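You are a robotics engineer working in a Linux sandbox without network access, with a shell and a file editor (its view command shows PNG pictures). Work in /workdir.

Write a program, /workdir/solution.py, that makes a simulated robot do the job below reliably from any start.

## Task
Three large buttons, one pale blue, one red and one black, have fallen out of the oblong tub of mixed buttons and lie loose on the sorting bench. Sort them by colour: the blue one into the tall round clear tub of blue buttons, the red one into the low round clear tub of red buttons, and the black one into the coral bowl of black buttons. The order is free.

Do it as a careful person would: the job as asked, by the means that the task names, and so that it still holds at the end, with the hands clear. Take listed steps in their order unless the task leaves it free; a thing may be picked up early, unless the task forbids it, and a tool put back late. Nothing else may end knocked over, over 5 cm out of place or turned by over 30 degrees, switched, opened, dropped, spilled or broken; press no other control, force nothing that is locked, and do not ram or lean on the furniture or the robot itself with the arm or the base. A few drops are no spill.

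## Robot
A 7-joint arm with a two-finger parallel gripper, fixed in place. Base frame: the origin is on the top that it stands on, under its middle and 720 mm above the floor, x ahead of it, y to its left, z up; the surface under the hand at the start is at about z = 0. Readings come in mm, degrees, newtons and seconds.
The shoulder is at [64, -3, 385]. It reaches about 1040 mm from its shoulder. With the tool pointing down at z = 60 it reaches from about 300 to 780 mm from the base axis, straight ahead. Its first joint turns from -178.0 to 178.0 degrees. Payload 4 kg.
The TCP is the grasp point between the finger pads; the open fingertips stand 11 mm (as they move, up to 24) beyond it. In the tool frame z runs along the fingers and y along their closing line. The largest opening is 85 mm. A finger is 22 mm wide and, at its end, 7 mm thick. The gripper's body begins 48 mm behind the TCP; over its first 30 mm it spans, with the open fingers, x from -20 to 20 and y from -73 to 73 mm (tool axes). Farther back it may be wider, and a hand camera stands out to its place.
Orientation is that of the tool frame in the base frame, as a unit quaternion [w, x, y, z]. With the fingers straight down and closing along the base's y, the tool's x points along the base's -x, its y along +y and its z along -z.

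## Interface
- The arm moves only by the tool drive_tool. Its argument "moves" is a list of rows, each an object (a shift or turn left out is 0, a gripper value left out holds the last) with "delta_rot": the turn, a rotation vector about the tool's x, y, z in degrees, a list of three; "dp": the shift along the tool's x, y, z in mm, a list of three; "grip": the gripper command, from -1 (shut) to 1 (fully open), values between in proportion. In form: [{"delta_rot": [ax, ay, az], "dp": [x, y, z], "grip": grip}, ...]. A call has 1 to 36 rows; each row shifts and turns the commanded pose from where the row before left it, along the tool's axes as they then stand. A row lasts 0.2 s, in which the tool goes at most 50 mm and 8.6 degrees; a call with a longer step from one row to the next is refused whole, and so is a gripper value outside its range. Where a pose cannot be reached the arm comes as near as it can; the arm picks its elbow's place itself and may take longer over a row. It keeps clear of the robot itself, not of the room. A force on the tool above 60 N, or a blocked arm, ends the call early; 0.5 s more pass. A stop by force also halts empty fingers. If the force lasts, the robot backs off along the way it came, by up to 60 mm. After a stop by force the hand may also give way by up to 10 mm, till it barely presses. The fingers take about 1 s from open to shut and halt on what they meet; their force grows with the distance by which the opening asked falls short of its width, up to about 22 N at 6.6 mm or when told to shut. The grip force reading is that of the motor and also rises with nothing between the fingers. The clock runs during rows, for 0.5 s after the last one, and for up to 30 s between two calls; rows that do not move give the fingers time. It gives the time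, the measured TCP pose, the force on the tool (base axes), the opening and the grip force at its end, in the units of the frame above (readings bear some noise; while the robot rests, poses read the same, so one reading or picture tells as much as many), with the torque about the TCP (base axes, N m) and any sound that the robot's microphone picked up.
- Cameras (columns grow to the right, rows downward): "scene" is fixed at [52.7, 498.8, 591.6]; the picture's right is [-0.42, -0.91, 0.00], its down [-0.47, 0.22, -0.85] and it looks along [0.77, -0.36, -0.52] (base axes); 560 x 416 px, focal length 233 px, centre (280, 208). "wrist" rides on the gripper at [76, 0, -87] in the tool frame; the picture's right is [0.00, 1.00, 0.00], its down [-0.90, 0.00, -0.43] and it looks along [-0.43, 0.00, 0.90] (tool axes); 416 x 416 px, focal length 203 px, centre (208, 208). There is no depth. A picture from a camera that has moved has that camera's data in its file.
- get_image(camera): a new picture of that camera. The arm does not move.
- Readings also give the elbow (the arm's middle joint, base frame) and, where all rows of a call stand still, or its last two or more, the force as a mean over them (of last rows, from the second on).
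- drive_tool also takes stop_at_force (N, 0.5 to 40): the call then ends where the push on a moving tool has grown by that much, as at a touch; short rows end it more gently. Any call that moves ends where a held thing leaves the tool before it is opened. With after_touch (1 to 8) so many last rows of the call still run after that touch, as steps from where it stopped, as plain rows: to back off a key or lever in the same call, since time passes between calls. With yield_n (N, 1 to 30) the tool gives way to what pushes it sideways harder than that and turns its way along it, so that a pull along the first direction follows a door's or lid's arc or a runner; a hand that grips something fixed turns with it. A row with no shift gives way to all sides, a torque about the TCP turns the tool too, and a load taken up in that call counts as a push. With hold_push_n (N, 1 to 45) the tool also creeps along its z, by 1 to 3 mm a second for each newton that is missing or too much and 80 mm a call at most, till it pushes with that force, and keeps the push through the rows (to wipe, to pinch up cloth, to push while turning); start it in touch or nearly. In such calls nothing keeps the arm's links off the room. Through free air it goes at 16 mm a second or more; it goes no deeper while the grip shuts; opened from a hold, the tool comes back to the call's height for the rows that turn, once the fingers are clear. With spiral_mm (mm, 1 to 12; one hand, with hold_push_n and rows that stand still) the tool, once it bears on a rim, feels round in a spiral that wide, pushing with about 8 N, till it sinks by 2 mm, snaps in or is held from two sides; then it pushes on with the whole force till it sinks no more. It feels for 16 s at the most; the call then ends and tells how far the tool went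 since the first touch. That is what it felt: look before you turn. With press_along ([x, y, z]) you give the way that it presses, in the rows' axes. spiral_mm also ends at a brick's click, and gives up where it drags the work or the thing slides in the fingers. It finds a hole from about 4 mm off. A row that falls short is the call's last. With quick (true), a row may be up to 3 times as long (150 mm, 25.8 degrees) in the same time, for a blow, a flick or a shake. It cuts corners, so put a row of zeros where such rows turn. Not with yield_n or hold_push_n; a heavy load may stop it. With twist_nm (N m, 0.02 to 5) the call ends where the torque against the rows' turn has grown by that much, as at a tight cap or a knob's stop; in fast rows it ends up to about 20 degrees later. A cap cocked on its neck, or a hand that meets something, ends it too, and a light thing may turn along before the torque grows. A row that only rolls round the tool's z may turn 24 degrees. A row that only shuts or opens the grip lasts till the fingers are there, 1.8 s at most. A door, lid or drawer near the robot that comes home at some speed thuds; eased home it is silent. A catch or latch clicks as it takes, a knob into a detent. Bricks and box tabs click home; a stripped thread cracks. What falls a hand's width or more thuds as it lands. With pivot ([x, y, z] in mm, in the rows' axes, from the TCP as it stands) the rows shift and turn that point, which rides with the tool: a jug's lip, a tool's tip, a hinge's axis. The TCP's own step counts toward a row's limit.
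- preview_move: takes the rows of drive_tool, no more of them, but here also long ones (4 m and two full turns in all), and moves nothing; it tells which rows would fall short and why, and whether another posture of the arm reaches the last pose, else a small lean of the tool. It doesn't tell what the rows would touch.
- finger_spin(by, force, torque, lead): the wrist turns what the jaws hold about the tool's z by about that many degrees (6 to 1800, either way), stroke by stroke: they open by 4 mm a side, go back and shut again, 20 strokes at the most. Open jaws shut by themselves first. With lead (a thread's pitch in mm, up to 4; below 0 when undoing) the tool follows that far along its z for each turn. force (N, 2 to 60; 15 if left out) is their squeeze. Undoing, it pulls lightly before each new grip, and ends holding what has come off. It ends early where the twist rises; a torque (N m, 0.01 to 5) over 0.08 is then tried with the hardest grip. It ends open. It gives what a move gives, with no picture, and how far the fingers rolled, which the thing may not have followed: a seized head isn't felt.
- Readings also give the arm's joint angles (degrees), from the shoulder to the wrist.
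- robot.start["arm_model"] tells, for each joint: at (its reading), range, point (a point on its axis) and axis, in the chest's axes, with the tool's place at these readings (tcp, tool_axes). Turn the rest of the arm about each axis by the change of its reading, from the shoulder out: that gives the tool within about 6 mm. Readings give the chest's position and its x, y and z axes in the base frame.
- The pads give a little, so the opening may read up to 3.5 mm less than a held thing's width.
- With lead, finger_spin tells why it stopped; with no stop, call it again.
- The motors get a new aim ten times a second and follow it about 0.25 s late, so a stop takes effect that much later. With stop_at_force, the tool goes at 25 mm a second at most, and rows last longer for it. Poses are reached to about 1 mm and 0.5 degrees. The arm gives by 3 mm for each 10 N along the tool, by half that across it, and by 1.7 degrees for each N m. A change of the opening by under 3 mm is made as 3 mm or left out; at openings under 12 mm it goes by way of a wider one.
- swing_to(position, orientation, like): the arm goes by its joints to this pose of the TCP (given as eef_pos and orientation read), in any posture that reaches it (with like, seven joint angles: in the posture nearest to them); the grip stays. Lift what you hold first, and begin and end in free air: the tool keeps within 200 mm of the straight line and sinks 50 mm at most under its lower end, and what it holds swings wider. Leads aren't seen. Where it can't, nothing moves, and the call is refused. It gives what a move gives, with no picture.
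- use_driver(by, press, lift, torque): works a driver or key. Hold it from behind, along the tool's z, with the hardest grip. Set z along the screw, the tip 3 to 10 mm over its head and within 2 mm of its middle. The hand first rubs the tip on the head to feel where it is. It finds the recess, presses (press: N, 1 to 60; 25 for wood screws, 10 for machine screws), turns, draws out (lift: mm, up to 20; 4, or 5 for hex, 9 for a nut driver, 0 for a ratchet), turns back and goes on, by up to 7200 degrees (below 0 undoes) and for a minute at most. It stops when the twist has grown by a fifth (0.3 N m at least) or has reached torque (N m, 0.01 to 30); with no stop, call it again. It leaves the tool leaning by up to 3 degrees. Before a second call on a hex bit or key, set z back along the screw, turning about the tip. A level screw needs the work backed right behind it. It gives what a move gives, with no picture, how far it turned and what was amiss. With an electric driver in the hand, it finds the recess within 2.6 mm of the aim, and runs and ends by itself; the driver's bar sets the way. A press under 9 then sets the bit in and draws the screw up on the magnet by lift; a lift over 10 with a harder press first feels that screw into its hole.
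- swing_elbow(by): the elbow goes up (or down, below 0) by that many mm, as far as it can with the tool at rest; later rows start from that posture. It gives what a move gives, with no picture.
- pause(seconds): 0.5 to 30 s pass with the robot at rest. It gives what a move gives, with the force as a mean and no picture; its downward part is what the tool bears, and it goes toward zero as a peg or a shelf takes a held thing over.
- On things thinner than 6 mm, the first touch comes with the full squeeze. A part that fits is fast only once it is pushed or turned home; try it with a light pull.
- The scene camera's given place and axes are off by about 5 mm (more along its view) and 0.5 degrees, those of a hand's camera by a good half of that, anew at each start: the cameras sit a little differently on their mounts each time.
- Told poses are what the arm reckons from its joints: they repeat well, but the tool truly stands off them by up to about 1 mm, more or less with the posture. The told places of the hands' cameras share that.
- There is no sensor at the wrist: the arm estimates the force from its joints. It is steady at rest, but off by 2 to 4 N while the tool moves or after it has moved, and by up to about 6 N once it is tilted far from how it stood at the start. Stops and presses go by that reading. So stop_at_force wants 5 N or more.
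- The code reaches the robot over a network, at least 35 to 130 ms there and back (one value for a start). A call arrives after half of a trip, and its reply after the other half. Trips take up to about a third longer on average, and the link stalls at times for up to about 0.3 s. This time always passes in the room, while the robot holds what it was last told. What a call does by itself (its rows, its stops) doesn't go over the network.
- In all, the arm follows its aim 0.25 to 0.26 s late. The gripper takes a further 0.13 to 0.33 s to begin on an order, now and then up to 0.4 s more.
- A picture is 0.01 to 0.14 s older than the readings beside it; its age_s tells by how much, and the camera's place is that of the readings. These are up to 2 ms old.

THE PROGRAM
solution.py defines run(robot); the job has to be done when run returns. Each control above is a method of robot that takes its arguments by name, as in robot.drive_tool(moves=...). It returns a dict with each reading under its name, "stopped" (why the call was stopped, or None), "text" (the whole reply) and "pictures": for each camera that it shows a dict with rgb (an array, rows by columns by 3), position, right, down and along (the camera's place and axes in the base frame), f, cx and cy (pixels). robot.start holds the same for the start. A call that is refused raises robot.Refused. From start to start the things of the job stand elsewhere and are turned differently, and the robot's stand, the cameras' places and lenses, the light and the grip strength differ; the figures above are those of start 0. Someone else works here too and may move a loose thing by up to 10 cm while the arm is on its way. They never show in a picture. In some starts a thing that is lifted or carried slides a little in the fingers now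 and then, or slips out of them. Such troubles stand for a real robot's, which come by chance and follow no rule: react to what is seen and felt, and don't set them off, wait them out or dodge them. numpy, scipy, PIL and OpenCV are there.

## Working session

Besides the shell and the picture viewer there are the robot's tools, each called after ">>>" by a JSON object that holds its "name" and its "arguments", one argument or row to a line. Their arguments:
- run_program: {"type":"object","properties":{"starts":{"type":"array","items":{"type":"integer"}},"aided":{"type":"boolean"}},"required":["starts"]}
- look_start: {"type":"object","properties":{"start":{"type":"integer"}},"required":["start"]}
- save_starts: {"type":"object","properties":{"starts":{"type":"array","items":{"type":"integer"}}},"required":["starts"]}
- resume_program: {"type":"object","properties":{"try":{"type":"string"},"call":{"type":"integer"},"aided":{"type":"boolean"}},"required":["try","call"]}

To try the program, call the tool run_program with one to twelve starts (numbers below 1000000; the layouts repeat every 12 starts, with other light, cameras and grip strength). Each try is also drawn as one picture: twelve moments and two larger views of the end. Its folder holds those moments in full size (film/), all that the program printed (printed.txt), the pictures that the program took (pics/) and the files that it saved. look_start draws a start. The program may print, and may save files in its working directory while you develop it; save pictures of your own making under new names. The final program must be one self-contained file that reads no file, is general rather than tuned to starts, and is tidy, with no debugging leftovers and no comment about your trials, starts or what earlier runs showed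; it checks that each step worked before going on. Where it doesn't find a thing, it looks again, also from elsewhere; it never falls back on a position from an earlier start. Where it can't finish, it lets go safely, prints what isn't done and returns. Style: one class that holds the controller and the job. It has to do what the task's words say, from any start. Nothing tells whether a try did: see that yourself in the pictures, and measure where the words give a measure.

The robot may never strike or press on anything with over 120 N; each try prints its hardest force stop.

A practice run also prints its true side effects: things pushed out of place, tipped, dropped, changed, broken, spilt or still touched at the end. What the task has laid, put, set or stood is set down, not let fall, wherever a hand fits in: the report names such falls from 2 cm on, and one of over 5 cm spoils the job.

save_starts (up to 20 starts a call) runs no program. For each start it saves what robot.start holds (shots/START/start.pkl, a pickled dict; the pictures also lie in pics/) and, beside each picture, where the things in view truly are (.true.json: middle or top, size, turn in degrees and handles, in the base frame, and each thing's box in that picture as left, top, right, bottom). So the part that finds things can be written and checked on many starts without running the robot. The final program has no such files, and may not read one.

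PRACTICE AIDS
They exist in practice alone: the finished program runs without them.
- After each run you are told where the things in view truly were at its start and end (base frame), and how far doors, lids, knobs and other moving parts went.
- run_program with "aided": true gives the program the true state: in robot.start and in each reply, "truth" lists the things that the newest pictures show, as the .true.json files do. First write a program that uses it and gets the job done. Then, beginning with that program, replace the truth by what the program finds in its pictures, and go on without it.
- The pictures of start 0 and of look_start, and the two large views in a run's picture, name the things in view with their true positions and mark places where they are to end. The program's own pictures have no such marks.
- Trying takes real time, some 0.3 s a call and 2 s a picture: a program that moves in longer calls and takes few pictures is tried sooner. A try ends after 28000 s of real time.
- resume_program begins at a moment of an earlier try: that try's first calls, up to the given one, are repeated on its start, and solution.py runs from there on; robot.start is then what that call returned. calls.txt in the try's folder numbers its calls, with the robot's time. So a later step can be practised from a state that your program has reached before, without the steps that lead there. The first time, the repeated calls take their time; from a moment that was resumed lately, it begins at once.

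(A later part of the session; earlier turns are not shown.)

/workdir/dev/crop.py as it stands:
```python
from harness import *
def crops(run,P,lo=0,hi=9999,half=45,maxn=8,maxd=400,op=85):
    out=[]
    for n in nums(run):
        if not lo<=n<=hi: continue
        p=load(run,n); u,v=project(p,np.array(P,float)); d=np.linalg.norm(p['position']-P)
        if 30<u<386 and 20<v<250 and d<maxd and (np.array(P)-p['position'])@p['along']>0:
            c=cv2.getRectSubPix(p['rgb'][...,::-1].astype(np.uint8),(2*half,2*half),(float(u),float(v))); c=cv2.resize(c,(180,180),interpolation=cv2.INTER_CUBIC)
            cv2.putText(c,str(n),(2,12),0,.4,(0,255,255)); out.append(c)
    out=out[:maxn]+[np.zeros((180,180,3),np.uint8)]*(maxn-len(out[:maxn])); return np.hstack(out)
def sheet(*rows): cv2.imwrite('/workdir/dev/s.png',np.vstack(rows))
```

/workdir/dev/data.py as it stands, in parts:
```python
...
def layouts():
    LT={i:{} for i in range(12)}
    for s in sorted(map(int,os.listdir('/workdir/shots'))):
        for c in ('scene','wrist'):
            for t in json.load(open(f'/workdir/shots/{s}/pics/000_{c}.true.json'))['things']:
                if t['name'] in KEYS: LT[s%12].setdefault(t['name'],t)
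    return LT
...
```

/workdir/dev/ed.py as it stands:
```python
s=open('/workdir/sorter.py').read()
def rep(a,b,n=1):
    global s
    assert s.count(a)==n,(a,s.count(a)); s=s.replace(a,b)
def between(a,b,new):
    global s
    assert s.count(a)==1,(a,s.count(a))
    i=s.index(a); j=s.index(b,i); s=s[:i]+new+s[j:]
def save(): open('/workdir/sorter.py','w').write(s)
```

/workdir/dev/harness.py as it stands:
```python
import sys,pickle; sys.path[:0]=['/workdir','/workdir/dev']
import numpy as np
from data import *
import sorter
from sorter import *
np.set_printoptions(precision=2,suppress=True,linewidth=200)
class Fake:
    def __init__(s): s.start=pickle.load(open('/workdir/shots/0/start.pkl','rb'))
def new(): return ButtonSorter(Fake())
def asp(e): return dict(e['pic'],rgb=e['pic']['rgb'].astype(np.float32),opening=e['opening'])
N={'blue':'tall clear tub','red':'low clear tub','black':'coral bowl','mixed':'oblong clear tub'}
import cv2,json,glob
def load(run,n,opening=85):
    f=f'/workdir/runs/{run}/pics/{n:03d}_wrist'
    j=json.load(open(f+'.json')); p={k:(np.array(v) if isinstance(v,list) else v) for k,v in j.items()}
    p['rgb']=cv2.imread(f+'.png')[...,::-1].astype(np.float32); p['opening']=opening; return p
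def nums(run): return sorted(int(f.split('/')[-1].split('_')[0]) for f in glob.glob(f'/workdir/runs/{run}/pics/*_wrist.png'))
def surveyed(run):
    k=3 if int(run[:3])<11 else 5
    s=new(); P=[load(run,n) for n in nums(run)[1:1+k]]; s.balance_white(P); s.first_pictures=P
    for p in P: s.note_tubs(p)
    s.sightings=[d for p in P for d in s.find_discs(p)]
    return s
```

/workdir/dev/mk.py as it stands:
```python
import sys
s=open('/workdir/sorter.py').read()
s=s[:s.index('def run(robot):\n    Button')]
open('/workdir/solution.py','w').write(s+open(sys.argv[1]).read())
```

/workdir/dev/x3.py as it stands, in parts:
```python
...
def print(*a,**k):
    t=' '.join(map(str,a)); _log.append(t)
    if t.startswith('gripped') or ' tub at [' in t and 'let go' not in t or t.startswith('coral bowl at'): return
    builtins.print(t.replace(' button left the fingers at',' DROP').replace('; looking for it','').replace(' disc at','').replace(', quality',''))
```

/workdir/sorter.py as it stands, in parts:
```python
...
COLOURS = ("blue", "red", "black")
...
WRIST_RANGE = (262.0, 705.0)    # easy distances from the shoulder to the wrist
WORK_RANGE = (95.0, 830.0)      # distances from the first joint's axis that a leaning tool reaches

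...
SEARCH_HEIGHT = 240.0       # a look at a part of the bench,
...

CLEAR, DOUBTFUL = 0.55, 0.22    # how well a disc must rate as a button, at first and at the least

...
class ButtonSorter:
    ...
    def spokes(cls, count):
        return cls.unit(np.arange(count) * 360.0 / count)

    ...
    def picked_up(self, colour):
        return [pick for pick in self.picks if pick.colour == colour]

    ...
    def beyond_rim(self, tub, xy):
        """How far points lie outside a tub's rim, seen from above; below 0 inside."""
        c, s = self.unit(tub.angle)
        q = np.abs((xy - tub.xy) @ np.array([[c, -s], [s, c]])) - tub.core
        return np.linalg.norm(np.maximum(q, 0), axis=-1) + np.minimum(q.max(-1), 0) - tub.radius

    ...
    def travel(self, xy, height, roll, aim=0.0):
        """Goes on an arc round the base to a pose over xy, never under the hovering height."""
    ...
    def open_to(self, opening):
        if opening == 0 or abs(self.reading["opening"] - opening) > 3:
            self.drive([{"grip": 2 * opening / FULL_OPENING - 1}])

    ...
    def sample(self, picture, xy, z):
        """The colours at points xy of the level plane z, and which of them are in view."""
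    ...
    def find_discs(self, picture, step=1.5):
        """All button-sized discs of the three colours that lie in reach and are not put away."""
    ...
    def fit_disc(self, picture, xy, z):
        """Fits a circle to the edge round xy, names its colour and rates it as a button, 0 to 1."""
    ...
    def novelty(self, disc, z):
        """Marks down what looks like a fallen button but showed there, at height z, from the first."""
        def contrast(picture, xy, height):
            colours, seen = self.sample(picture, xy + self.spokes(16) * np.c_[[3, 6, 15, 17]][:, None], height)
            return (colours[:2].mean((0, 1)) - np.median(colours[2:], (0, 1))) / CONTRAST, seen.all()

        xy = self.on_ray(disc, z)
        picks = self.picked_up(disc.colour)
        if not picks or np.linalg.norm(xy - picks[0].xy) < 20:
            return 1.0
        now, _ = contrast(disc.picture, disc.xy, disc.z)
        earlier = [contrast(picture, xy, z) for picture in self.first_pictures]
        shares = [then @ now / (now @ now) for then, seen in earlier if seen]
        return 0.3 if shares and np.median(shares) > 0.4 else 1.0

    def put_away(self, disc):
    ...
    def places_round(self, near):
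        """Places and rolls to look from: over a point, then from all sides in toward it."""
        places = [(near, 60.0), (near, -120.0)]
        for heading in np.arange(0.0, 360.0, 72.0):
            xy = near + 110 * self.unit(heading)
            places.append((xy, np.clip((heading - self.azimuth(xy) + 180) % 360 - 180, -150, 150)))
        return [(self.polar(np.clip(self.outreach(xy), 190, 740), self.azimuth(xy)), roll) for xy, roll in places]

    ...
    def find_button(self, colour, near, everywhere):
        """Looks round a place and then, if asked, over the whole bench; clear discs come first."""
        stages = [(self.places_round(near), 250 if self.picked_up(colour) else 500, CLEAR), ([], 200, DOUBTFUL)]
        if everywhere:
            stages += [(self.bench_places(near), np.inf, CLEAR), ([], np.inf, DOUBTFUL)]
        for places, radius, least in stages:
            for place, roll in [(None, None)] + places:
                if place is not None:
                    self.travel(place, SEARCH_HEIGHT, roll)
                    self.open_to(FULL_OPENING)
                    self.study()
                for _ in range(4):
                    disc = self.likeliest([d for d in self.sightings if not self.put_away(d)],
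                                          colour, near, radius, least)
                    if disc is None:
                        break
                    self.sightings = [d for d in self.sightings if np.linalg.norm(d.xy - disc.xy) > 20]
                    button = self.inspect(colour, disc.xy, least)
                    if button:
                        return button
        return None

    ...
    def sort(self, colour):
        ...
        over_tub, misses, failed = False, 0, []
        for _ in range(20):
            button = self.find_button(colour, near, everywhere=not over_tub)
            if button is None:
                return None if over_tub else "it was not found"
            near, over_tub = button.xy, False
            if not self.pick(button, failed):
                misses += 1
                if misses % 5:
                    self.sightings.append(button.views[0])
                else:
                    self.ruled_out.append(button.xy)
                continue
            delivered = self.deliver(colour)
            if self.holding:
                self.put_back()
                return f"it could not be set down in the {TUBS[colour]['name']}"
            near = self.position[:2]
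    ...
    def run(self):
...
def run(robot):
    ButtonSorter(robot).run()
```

View /workdir/dev/s.png

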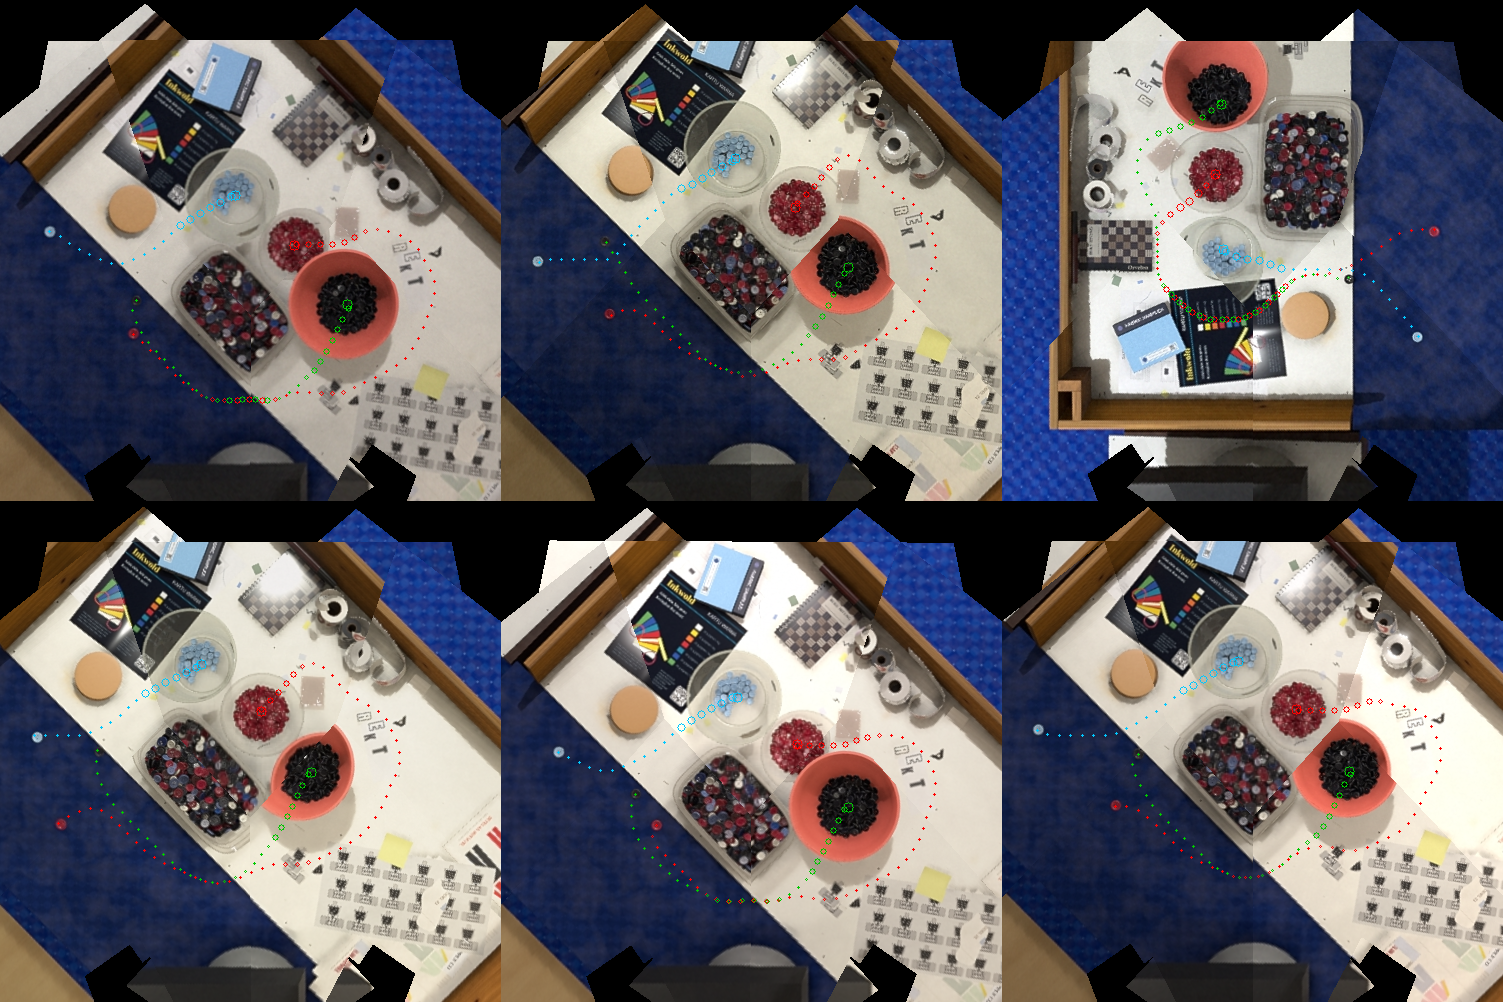

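```bash
cd /workdir/dev; cat > e22.py <<'E'
from ed import *
between('''        risk = (np.interp(nearest''','''        index = np.arange(risk.size)''','''        risk = (np.interp(nearest, (15, 65, 100, 160), (12, 1, 1, 5)) + np.interp(others, (0, 25, 60), (60, 15, 0))
                + np.interp(reach, (100, 170, 700, WORK_RANGE[1] - 30), (8, 0, 0, 8))
                + clutter * (30 if colour == "black" else 10)       # most clutter is dark
                + 1000 * ((reach > WORK_RANGE[1] - 30) | (xy[..., 0] < self.shoulder[0] + 125)))
''')
save()
E
python3 e22.py; python3 t6.py 012_start12 012_start17 012_start18 012_start21 013_start16 012_start20 | cut -c1-40; cat > t8.py <<'E'
from harness import *
from crop import *
def dbg(run,ns,P,picks=('black',)):
    s=surveyed(run); 
    if run.endswith('18') : s.picks=[SimpleNamespace(colour='x',xy=np.zeros(2),ground=-8.)]
    for n in ns:
        p=load(run,n); z=s.level+4
        ds=[d for d in s.find_discs(p) if np.linalg.norm(d.xy-P[:2])<40]
        f=s.fit_disc(p,np.array(P[:2],float),z)
        c,seen=s.sample(p,np.array(P[:2])+s.spokes(8)*np.c_[[4,15]][:,None],z)
        print(run,n,'found',[(d.xy.round(),d.colour,round(d.quality,2)) for d in ds],'fit',f and (f.xy.round(),f.colour,round(f.quality,2)),seen.all(),'face',np.median(c[0],0),'ring',np.median(c[1],0))
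if __name__=='__main__':
    s=new()
    def where(run,n,u,v,z):
        p=load(run,n); r=p['along']+p['right']*(u-p['cx'])/p['f']+p['down']*(v-p['cy'])/p['f']; return p['position']+r*(z-p['position'][2])/r[2]
    A=where('012_start12',239,(913-540)/1.3,198/1.3,4); B=where('012_start18',306,(938-540)/1.3,(714-540)/1.3,-4); print(A,B)
    dbg('012_start12',[237,239,241,243,245],A); dbg('012_start18',[302,304,306,308,310],B)
E
python3 t8.py
```

```text
012_start12 blue 0.8s len 427 h 28 28 28
012_start12 red 0.8s len 1214 h 28 28 28
012_start12 black 0.9s len 698 h 28 28 2
012_start17 blue 0.8s len 469 h 28 28 28
012_start17 red 0.8s len 1231 h 28 28 28
012_start17 black 0.9s len 709 h 28 28 2
012_start18 blue 0.8s len 457 h 28 28 28
012_start18 red 0.8s len 904 h 28 28 28 
012_start18 black 0.9s len 716 h 39 39 2
012_start21 blue 0.8s len 376 h 28 28 28
012_start21 red 0.9s len 1271 h 28 28 28
012_start21 black 0.8s len 698 h 28 28 2
013_start16 blue 0.8s len 409 h 28 28 28
013_start16 red 0.8s len 1174 h 43 43 28
013_start16 black 0.8s len 668 h 28 28 2
012_start20 blue 0.8s len 445 h 28 28 28
012_start20 red 0.8s len 1173 h 28 28 28
012_start20 black 0.8s len 675 h 28 28 2
[123.69  39.8    4.  ] [ 885.71 -214.45   -4.  ]
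012_start12 237 found [] fit (array([123.,  44.]), 'black', np.float64(0.78)) True face [ 0.15 -0.    3.34] ring [ 0.68 -0.2   3.56]
012_start12 239 found [] fit (array([122.,  40.]), 'black', np.float64(0.71)) True face [ 0.09 -0.01  3.39] ring [ 0.79 -0.22  3.47]
012_start12 241 found [] fit (array([125.,  44.]), 'black', np.float64(0.68)) True face [ 0.18 -0.    3.14] ring [ 0.78 -0.17  3.52]
012_start12 243 found [] fit (array([122.,  45.]), 'black', np.float64(0.7)) True face [ 0.16 -0.03  3.52] ring [ 0.64 -0.18  3.44]
012_start12 245 found [] fit (array([122.,  43.]), 'black', np.float64(0.07)) True face [ 0.21 -0.03  3.82] ring [ 0.65 -0.17  4.06]
012_start18 302 found [] fit (array([ 886., -216.]), 'black', np.float64(0.72)) False face [0.03 0.05 3.46] ring [ 0.45 -0.12  4.03]
012_start18 304 found [] fit (array([ 887., -214.]), 'black', np.float64(0.78)) True face [0.03 0.   3.54] ring [ 0.56 -0.14  3.92]
012_start18 306 found [] fit (array([ 885., -215.]), 'black', np.float64(0.89)) True face [ 0.11 -0.02  3.68] ring [ 0.59 -0.13  4.  ]
012_start18 308 found [] fit (array([ 886., -217.]), 'black', np.float64(0.63)) False face [ 0.06 -0.02  3.59] ring [ 0.51 -0.11  4.1 ]Traceback (most recent call last):
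  File "/workdir/dev/t8.py", line 17, in <module>
    dbg('012_start12',[237,239,241,243,245],A); dbg('012_start18',[302,304,306,308,310],B)
                                                ~~~^^^^^^^^^^^^^^^^^^^^^^^^^^^^^^^^^^^^^^^
  File "/workdir/dev/t8.py", line 7, in dbg
    p=load(run,n); z=s.level+4
  File "/workdir/dev/harness.py", line 15, in load
    j=json.load(open(f+'.json')); p={k:(np.array(v) if isinstance(v,list) else v) for k,v in j.items()}
                ~~~~^^^^^^^^^^^
FileNotFoundError: [Errno 2] No such file or directory: '/workdir/runs/012_start18/pics/310_wrist.json'
```

View /workdir/dev/s.png

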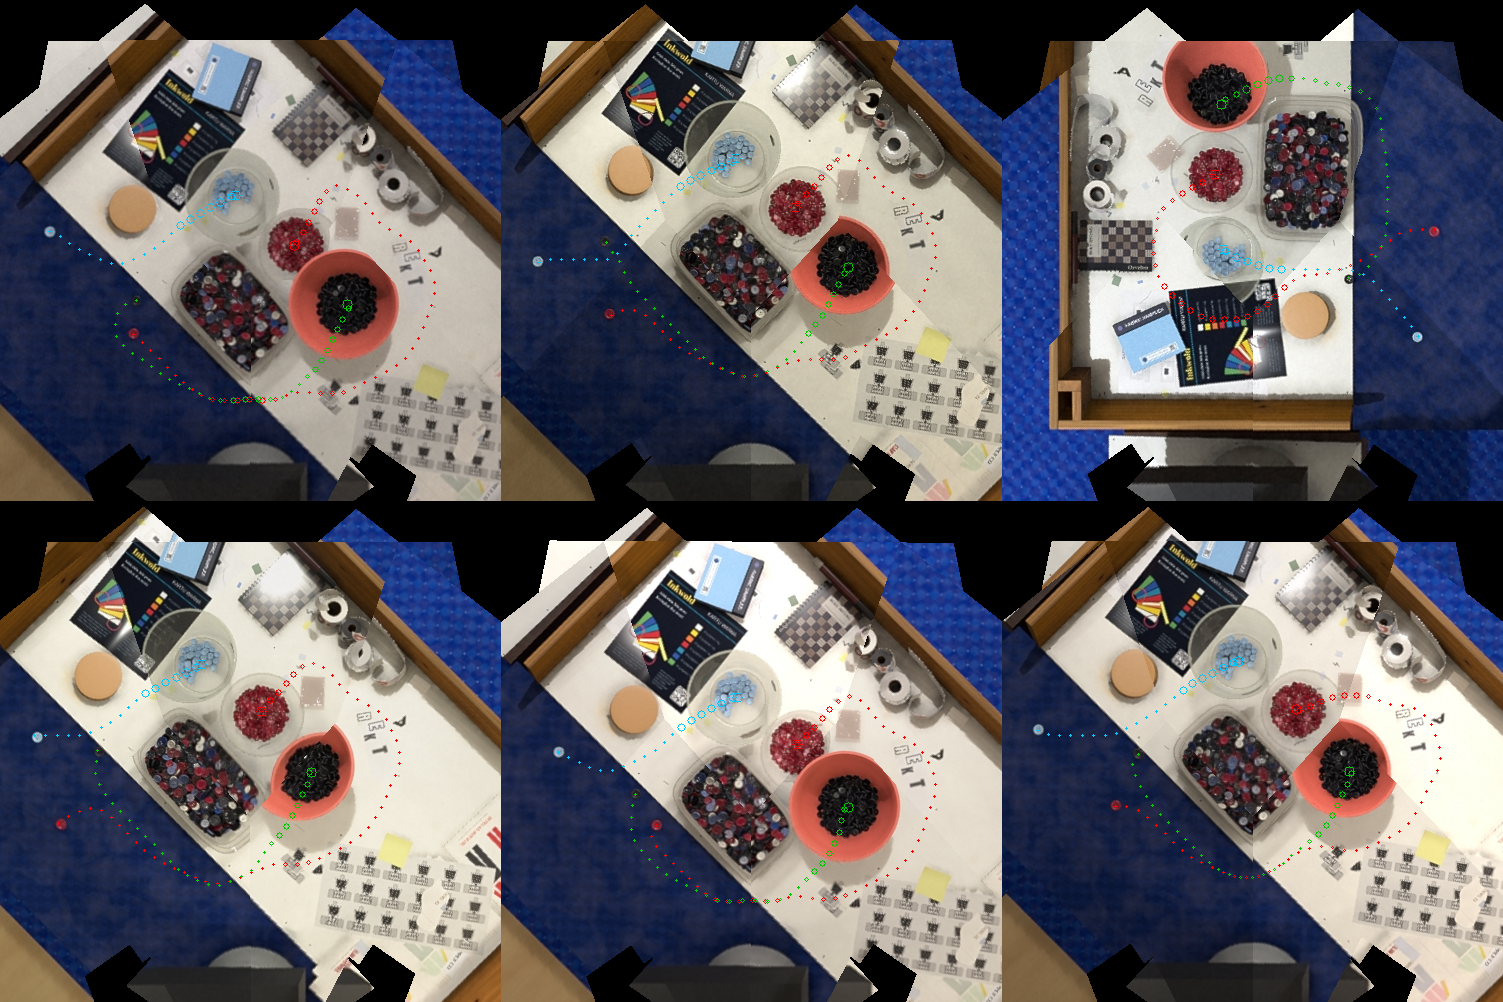

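```bash
cd /workdir; grep -n "black" runs/012_start12/printed.txt | cut -c1-100 | tail -32; cd dev; cat > t9.py <<'E'
from harness import *
import sys
for run in sys.argv[1:]:
    s=surveyed(run)
    if run.endswith('18'): g=-8.
    else: g=0.
    T=layouts()[int(run.split('start')[1])%12]
    s.picks=[SimpleNamespace(colour=c,xy=np.array(T[f'extra large {c} button']['centre'][:2],float),ground=g) for c in COLOURS]
    nov=s.novelty; s.novelty=lambda d,z:1.0
    out=[]
    for n in nums(run)[6:]:
        p=load(run,n)
        for d in s.find_discs(p):
            if d.quality>0.2: out.append((n,d.colour,d.xy,d.quality,nov(d,d.z)))
    cl=[]
    for o in out:
        for c in cl:
            if c[0][1]==o[1] and np.linalg.norm(c[0][2]-o[2])<12: c.append(o); break
        else: cl.append([o])
    for c in cl:
        q=np.array([o[3] for o in c]); nv=np.array([o[4] for o in c])
        if np.median(q)<0.55: print(run[-7:],c[0][1],c[0][2].round(),'n',len(c),'first',c[0][0],'q max',q.max().round(2),'novel',(nv>0.5).sum())
E
python3 t9.py 012_start12 012_start18
```

```text
15:black [399 227   3] 0.89
16:the black DROP [200.  92. 149.]
17:black [259 142   3] 0.90
19:the black DROP [204. -13. 150.]
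20:black [ 115 -239    6] 0.35
23:black [ 118 -243    5] 0.32
26:black [ 113 -244    7] 0.31
29:black [ 108 -256    7] 0.33
32:black [ 158 -266    4] 0.31
35:black [ 149 -372   11] 0.35
38:black [  95 -361   12] 0.33
41:black [ 148 -372    9] 0.28
46:black button: NOT DONE, it was not found
start12 blue [689. 206.] n 1 first 33 q max 0.33 novel 1
start12 red [733. 194.] n 23 first 33 q max 0.42 novel 1
start12 black [ 708. -149.] n 13 first 77 q max 0.38 novel 0
start12 black [ 728. -171.] n 10 first 77 q max 0.44 novel 0
start12 black [706. -86.] n 4 first 79 q max 0.29 novel 0
start12 black [ 874. -132.] n 1 first 79 q max 0.29 novel 1
start12 black [ 619. -101.] n 1 first 82 q max 0.25 novel 1
start12 black [668. -84.] n 1 first 84 q max 0.27 novel 1
start12 black [395. -44.] n 1 first 90 q max 0.2 novel 0
start12 black [ 687. -126.] n 5 first 90 q max 0.28 novel 0
start12 black [ 687. -105.] n 1 first 90 q max 0.24 novel 0
start12 blue [618. 146.] n 4 first 95 q max 0.25 novel 4
start12 black [700. 263.] n 1 first 104 q max 0.21 novel 0
start12 black [775.  21.] n 1 first 104 q max 0.2 novel 0
start12 red [689. 209.] n 1 first 106 q max 0.24 novel 1
start12 black [622. 146.] n 1 first 150 q max 0.25 novel 0
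start12 black [ 708. -199.] n 1 first 150 q max 0.23 novel 0
start12 blue [ 739. -210.] n 1 first 150 q max 0.22 novel 1
start12 black [ 677. -227.] n 1 first 168 q max 0.23 novel 0
start12 blue [ 696. -225.] n 1 first 168 q max 0.21 novel 0
start12 black [ 582. -326.] n 3 first 170 q max 0.32 novel 3
start12 black [ 707. -125.] n 2 first 170 q max 0.34 novel 0
start12 black [ 728. -147.] n 1 first 170 q max 0.22 novel 0
start12 black [ 679. -268.] n 2 first 172 q max 0.62 novel 2
start12 black [ 708. -104.] n 1 first 172 q max 0.21 novel 0
start12 black [ 702. -214.] n 1 first 186 q max 0.3 novel 1
start12 blue [ 700. -253.] n 1 first 186 q max 0.26 novel 0
start12 black [ 225. -167.] n 78 first 195 q max 0.54 novel 0
start12 black [499.  16.] n 1 first 195 q max 0.34 novel 0
start12 black [ 642. -312.] n 1 first 195 q max 0.21 novel 1
start12 blue [ 661. -237.] n 1 first 195 q max 0.25 novel 0
start12 blue [ 566. -385.] n 1 first 198 q max 0.2 novel 0
start12 black [ 600. -373.] n 1 first 198 q max 0.38 novel 1
start12 black [ 229. -258.] n 31 first 200 q max 0.42 novel 1
start12 black [ 589. -286.] n 1 first 200 q max 0.27 novel 0
start12 black [ 651. -257.] n 1 first 200 q max 0.2 novel 0
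start12 black [ 676. -116.] n 1 first 200 q max 0.27 novel 0
start12 blue [ 830. -121.] n 1 first 200 q max 0.26 novel 0
start12 black [ 114. -238.] n 32 first 218 q max 0.39 novel 32
start12 black [  96. -350.] n 44 first 237 q max 0.46 novel 22
start12 black [ 107. -295.] n 31 first 237 q max 0.42 novel 0
start12 black [ 161. -307.] n 32 first 237 q max 0.44 novel 1
start12 black [ 171. -252.] n 33 first 237 q max 0.42 novel 3
start12 black [ 150. -362.] n 54 first 241 q max 0.39 novel 25
start12 black [ 218. -308.] n 20 first 241 q max 0.42 novel 2
start12 black [ 198. -421.] n 57 first 249 q max 0.43 novel 7
start12 black [  89. -398.] n 11 first 266 q max 0.36 novel 0
start12 black [  73. -507.] n 17 first 270 q max 0.36 novel 6
start12 black [  81. -453.] n 8 first 270 q max 0.37 novel 0
start12 black [ 125. -522.] n 11 first 270 q max 0.36 novel 1
start12 black [ 190. -472.] n 33 first 270 q max 0.4 novel 7
start12 black [ 601. -330.] n 2 first 279 q max 0.37 novel 0
start12 black [ 681. -253.] n 1 first 279 q max 0.21 novel 1
start12 red [ 243. -585.] n 11 first 283 q max 0.37 novel 0
start12 blue [ 603. -347.] n 2 first 283 q max 0.3 novel 0
start12 black [ 146. -419.] n 36 first 303 q max 0.4 novel 36
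start12 black [ 183. -533.] n 41 first 305 q max 0.49 novel 33
start12 blue [ -34. -199.] n 8 first 307 q max 0.25 novel 8
start12 black [ 219. -264.] n 42 first 351 q max 0.43 novel 42
start12 black [  73. -526.] n 33 first 362 q max 0.42 novel 33
start12 black [  80. -471.] n 37 first 362 q max 0.47 novel 37
start12 black [  94. -363.] n 15 first 362 q max 0.36 novel 15
start12 black [ 101. -309.] n 47 first 362 q max 0.38 novel 47
start12 black [ 111. -256.] n 43 first 362 q max 0.39 novel 43
start12 black [ 127. -537.] n 33 first 362 q max 0.45 novel 33
start12 black [ 136. -485.] n 39 first 362 q max 0.39 novel 39
start12 black [ 148. -376.] n 22 first 362 q max 0.51 novel 22
start12 black [ 156. -322.] n 47 first 362 q max 0.44 novel 47
start12 black [ 163. -269.] n 46 first 362 q max 0.44 novel 46
start12 black [ 189. -487.] n 15 first 362 q max 0.36 novel 15
start12 black [ 198. -433.] n 10 first 362 q max 0.34 novel 10
start12 black [ 210. -325.] n 42 first 362 q max 0.5 novel 42
start12 black [ 204. -378.] n 6 first 377 q max 0.35 novel 3
start12 black [ 228. -515.] n 7 first 422 q max 0.31 novel 1
start12 black [  86. -414.] n 1 first 484 q max 0.21 novel 1
start12 black [ 108. -354.] n 1 first 510 q max 0.29 novel 1
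start12 black [ 114. -512.] n 1 first 510 q max 0.25 novel 1
start12 black [ 173. -287.] n 1 first 510 q max 0.21 novel 1
start12 black [ 181. -342.] n 1 first 510 q max 0.4 novel 1
start12 black [ 227. -607.] n 1 first 510 q max 0.25 novel 1
start12 black [ 242. -267.] n 1 first 510 q max 0.24 novel 1
start12 black [ 187. -141.] n 1 first 512 q max 0.22 novel 1
start12 black [ 209. -337.] n 1 first 519 q max 0.3 novel 1
start12 black [ 239. -400.] n 1 first 519 q max 0.22 novel 1
start12 black [ 267. -289.] n 1 first 521 q max 0.35 novel 1
start12 black [ 399. -299.] n 1 first 523 q max 0.24 novel 1
start12 black [ 417. -308.] n 1 first 523 q max 0.4 novel 1
start12 black [ 458. -266.] n 1 first 523 q max 0.27 novel 1
start12 black [ 457. -285.] n 1 first 523 q max 0.25 novel 1
start12 blue [ 197. -477.] n 1 first 528 q max 0.24 novel 1
start12 black [ 294. -313.] n 1 first 528 q max 0.35 novel 1
start12 black [ 176. -266.] n 1 first 530 q max 0.37 novel 1
start12 black [ 261. -205.] n 1 first 541 q max 0.37 novel 1
start12 black [ 256. -192.] n 1 first 543 q max 0.26 novel 1
start12 black [ 156. -335.] n 1 first 547 q max 0.48 novel 1
start12 black [ 139. -131.] n 1 first 566 q max 0.24 novel 1
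start12 black [  54. -588.] n 1 first 568 q max 0.21 novel 0
start12 black [ 103. -587.] n 1 first 568 q max 0.3 novel 1
start12 black [ 149. -560.] n 1 first 568 q max 0.2 novel 1
start12 red [ 267. -610.] n 3 first 568 q max 0.23 novel 3
start12 red [ 286. -566.] n 1 first 568 q max 0.26 novel 1
start12 black [ 390. -315.] n 1 first 572 q max 0.27 novel 1
start12 black [ 715. -238.] n 1 first 576 q max 0.24 novel 1
start12 black [ 277. -640.] n 2 first 589 q max 0.32 novel 2
start12 blue [  -9. -432.] n 1 first 591 q max 0.29 novel 1
start12 black [ 126. -636.] n 2 first 591 q max 0.35 novel 2
start12 black [ 190. -584.] n 2 first 591 q max 0.26 novel 2
start12 blue [ 104. -428.] n 1 first 604 q max 0.2 novel 1
start12 black [ 190. -564.] n 1 first 608 q max 0.32 novel 0
start12 red [ 279. -622.] n 1 first 608 q max 0.2 novel 1
start12 black [ 118. -689.] n 1 first 610 q max 0.35 novel 1
start18 red [292.  30.] n 24 first 34 q max 0.48 novel 0
start18 blue [411. -13.] n 11 first 39 q max 0.33 novel 5
start18 black [256. -56.] n 4 first 82 q max 0.25 novel 1
start18 blue [497. 216.] n 1 first 100 q max 0.3 novel 1
start18 black [557. 170.] n 2 first 100 q max 0.36 novel 2
start18 blue [575. 323.] n 5 first 100 q max 0.41 novel 4
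start18 black [ 531. -100.] n 1 first 105 q max 0.21 novel 1
start18 black [587. 160.] n 4 first 128 q max 0.27 novel 4
start18 black [559. 262.] n 6 first 144 q max 0.45 novel 2
start18 black [570. 177.] n 1 first 144 q max 0.21 novel 1
start18 blue [476. -72.] n 1 first 160 q max 0.21 novel 1
start18 blue [513. -34.] n 1 first 160 q max 0.25 novel 1
start18 black [511. 209.] n 5 first 160 q max 0.31 novel 2
start18 black [541. 209.] n 5 first 160 q max 0.31 novel 0
start18 black [553. 206.] n 3 first 160 q max 0.31 novel 0
start18 black [465. 130.] n 1 first 162 q max 0.21 novel 1
start18 blue [469. 194.] n 1 first 162 q max 0.29 novel 1
start18 black [519. 138.] n 1 first 162 q max 0.21 novel 1
start18 black [549. 224.] n 5 first 221 q max 0.32 novel 0
start18 black [553. 277.] n 3 first 228 q max 0.23 novel 0
start18 black [553. 248.] n 4 first 228 q max 0.35 novel 0
start18 blue [638. 318.] n 1 first 228 q max 0.26 novel 0
start18 black [585. -23.] n 1 first 308 q max 0.32 novel 1
start18 black [784. 341.] n 1 first 320 q max 0.21 novel 0
start18 black [663. 304.] n 2 first 329 q max 0.53 novel 2
start18 black [679. 311.] n 1 first 329 q max 0.21 novel 0
start18 black [345. 270.] n 1 first 333 q max 0.21 novel 0
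start18 black [671. 294.] n 2 first 354 q max 0.38 novel 0
start18 black [413. 363.] n 1 first 356 q max 0.21 novel 1
start18 black [464. 337.] n 1 first 358 q max 0.21 novel 1
start18 black [639. 318.] n 1 first 358 q max 0.23 novel 0
start18 black [733. 284.] n 1 first 360 q max 0.26 novel 1
start18 black [596. 286.] n 1 first 364 q max 0.37 novel 0
start18 blue [744. 136.] n 1 first 364 q max 0.24 novel 1
start18 black [630. 282.] n 1 first 366 q max 0.27 novel 0
```

```bash
cd /workdir/dev; cat > e23.py <<'E'
from ed import *
rep('WORK_RANGE = (95.0, 830.0) ','WORK_RANGE = (60.0, 880.0) ')
rep('CLEAR, DOUBTFUL = 0.55, 0.22','CLEAR, DOUBTFUL = 0.55, 0.27')
rep('''        return 0.3 if shares and np.median(shares) > 0.4 else 1.0
''','''        if not shares:
            return 0.5
        return 0.3 if np.median(shares) > 0.4 else 1.0
''')
rep('np.interp(reach, (100, 170, 700, WORK_RANGE[1] - 30), (8, 0, 0, 8))','np.interp(reach, (100, 170, 700, 800, 820), (8, 0, 0, 8, 1000))')
rep('1000 * ((reach > WORK_RANGE[1] - 30) | (xy[..., 0] < self.shoulder[0] + 125)))','1000 * (xy[..., 0] < self.shoulder[0] + 125))')
rep('''        stages = [(self.places_round(near), 250 if self.picked_up(colour) else 500, CLEAR), ([], 200, DOUBTFUL)]
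''','''        stages = [(self.places_round(near), 500, CLEAR)]
        if self.picked_up(colour):
            stages = [(self.places_round(near), 250, CLEAR), ([], 200, DOUBTFUL)]
''')
rep('''                if misses % 5:
''','''                if misses % (5 if button.quality > CLEAR else 2):
''')
save()
E
python3 e23.py; cat > x3.py <<'E'
class X(ButtonSorter):
    """Fault injection: lets go after random distances of carrying."""
    MEAN=220.
    def __init__(s,r):
        super().__init__(r); s.rng=np.random.default_rng(int(abs(r.start['eef_pos'][0])*1000)+SEED+int(r.start['pictures']['wrist']['rgb'].sum())); s.left=s.rng.exponential(s.MEAN); s.carrying=None; s.stop=None
    def truth(s,name):
        t=s.robot.get_image(camera='wrist').get('truth',[]); t=t['things'] if isinstance(t,dict) else t
        return next((np.round(e['centre']).astype(int).tolist()+[e.get('tilt')] for e in t if e['name']==name),None)
    def drive(s,rows,**o):
        if s.carrying and s.holding:
            d=np.cumsum([np.linalg.norm(r.get('dp',[0])) for r in rows])
            if d[-1]>s.left:
                k=int(np.argmax(d>s.left)); s.left=s.rng.exponential(s.MEAN)
                rows=rows[:k]+[dict(rows[k],grip=-0.3)]+rows[k+1:k+3]
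                super().drive(rows,**o); s.open_to(0); s.stop=s.fingertips
                return False
            s.left-=d[-1]
            ok=super().drive(rows,**o)
            if not s.holding: print('REAL slip'); s.stop=s.fingertips
            elif not ok: print('STOPPED',s.reading['stopped'])
            return ok
        return super().drive(rows,**o)
    def carry(s,c):
        s.carrying=c; super().carry(c); s.carrying=None
    def inspect(s,c,xy,least):
        b=super().inspect(c,xy,least)
        if b and s.stop is not None: builtins.print(f'{c} h{s.stop[2]-s.level:.0f} d{np.linalg.norm(b.xy-s.stop[:2]):.0f} q{b.quality:.2f}',end='; '); s.stop=None; s.last=b
        return b
    def find_button(s,c,near,ev):
        b=super().find_button(c,near,ev)
        if b is None:
            s.travel(near,SEARCH_HEIGHT,0.); builtins.print('\n',c,'NOT FOUND near',near.round(),'everywhere',ev,'true',s.truth(f'extra large {c} button'),'t',round(s.reading['time_s']))
        return b
    def pick(s,b,f):
        ok=super().pick(b,f)
        if not ok: builtins.print('   MISS',b.colour,np.append(b.xy,b.z).round(),'rim',round(min(s.beyond_rim(t,b.xy) for t in s.tubs.values())),'true',s.truth(f'extra large {b.colour} button'),'t',round(s.reading['time_s']))
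        return ok
SEED=0
def run(robot):
    X(robot).run(); open('log.txt','w').write('\n'.join(_log))
import builtins
_log=[]
def print(*a,**k):
    t=' '.join(map(str,a)); _log.append(t)
    if t.startswith('gripped') or ' tub at [' in t and 'let go' not in t or t.startswith('coral bowl at') or 'disc at' in t or 'left the fingers' in t or 'button: in' in t: return
    builtins.print(t)
E
cd ..; python3 dev/mk.py dev/x3.py
```

```text
(no output)
```

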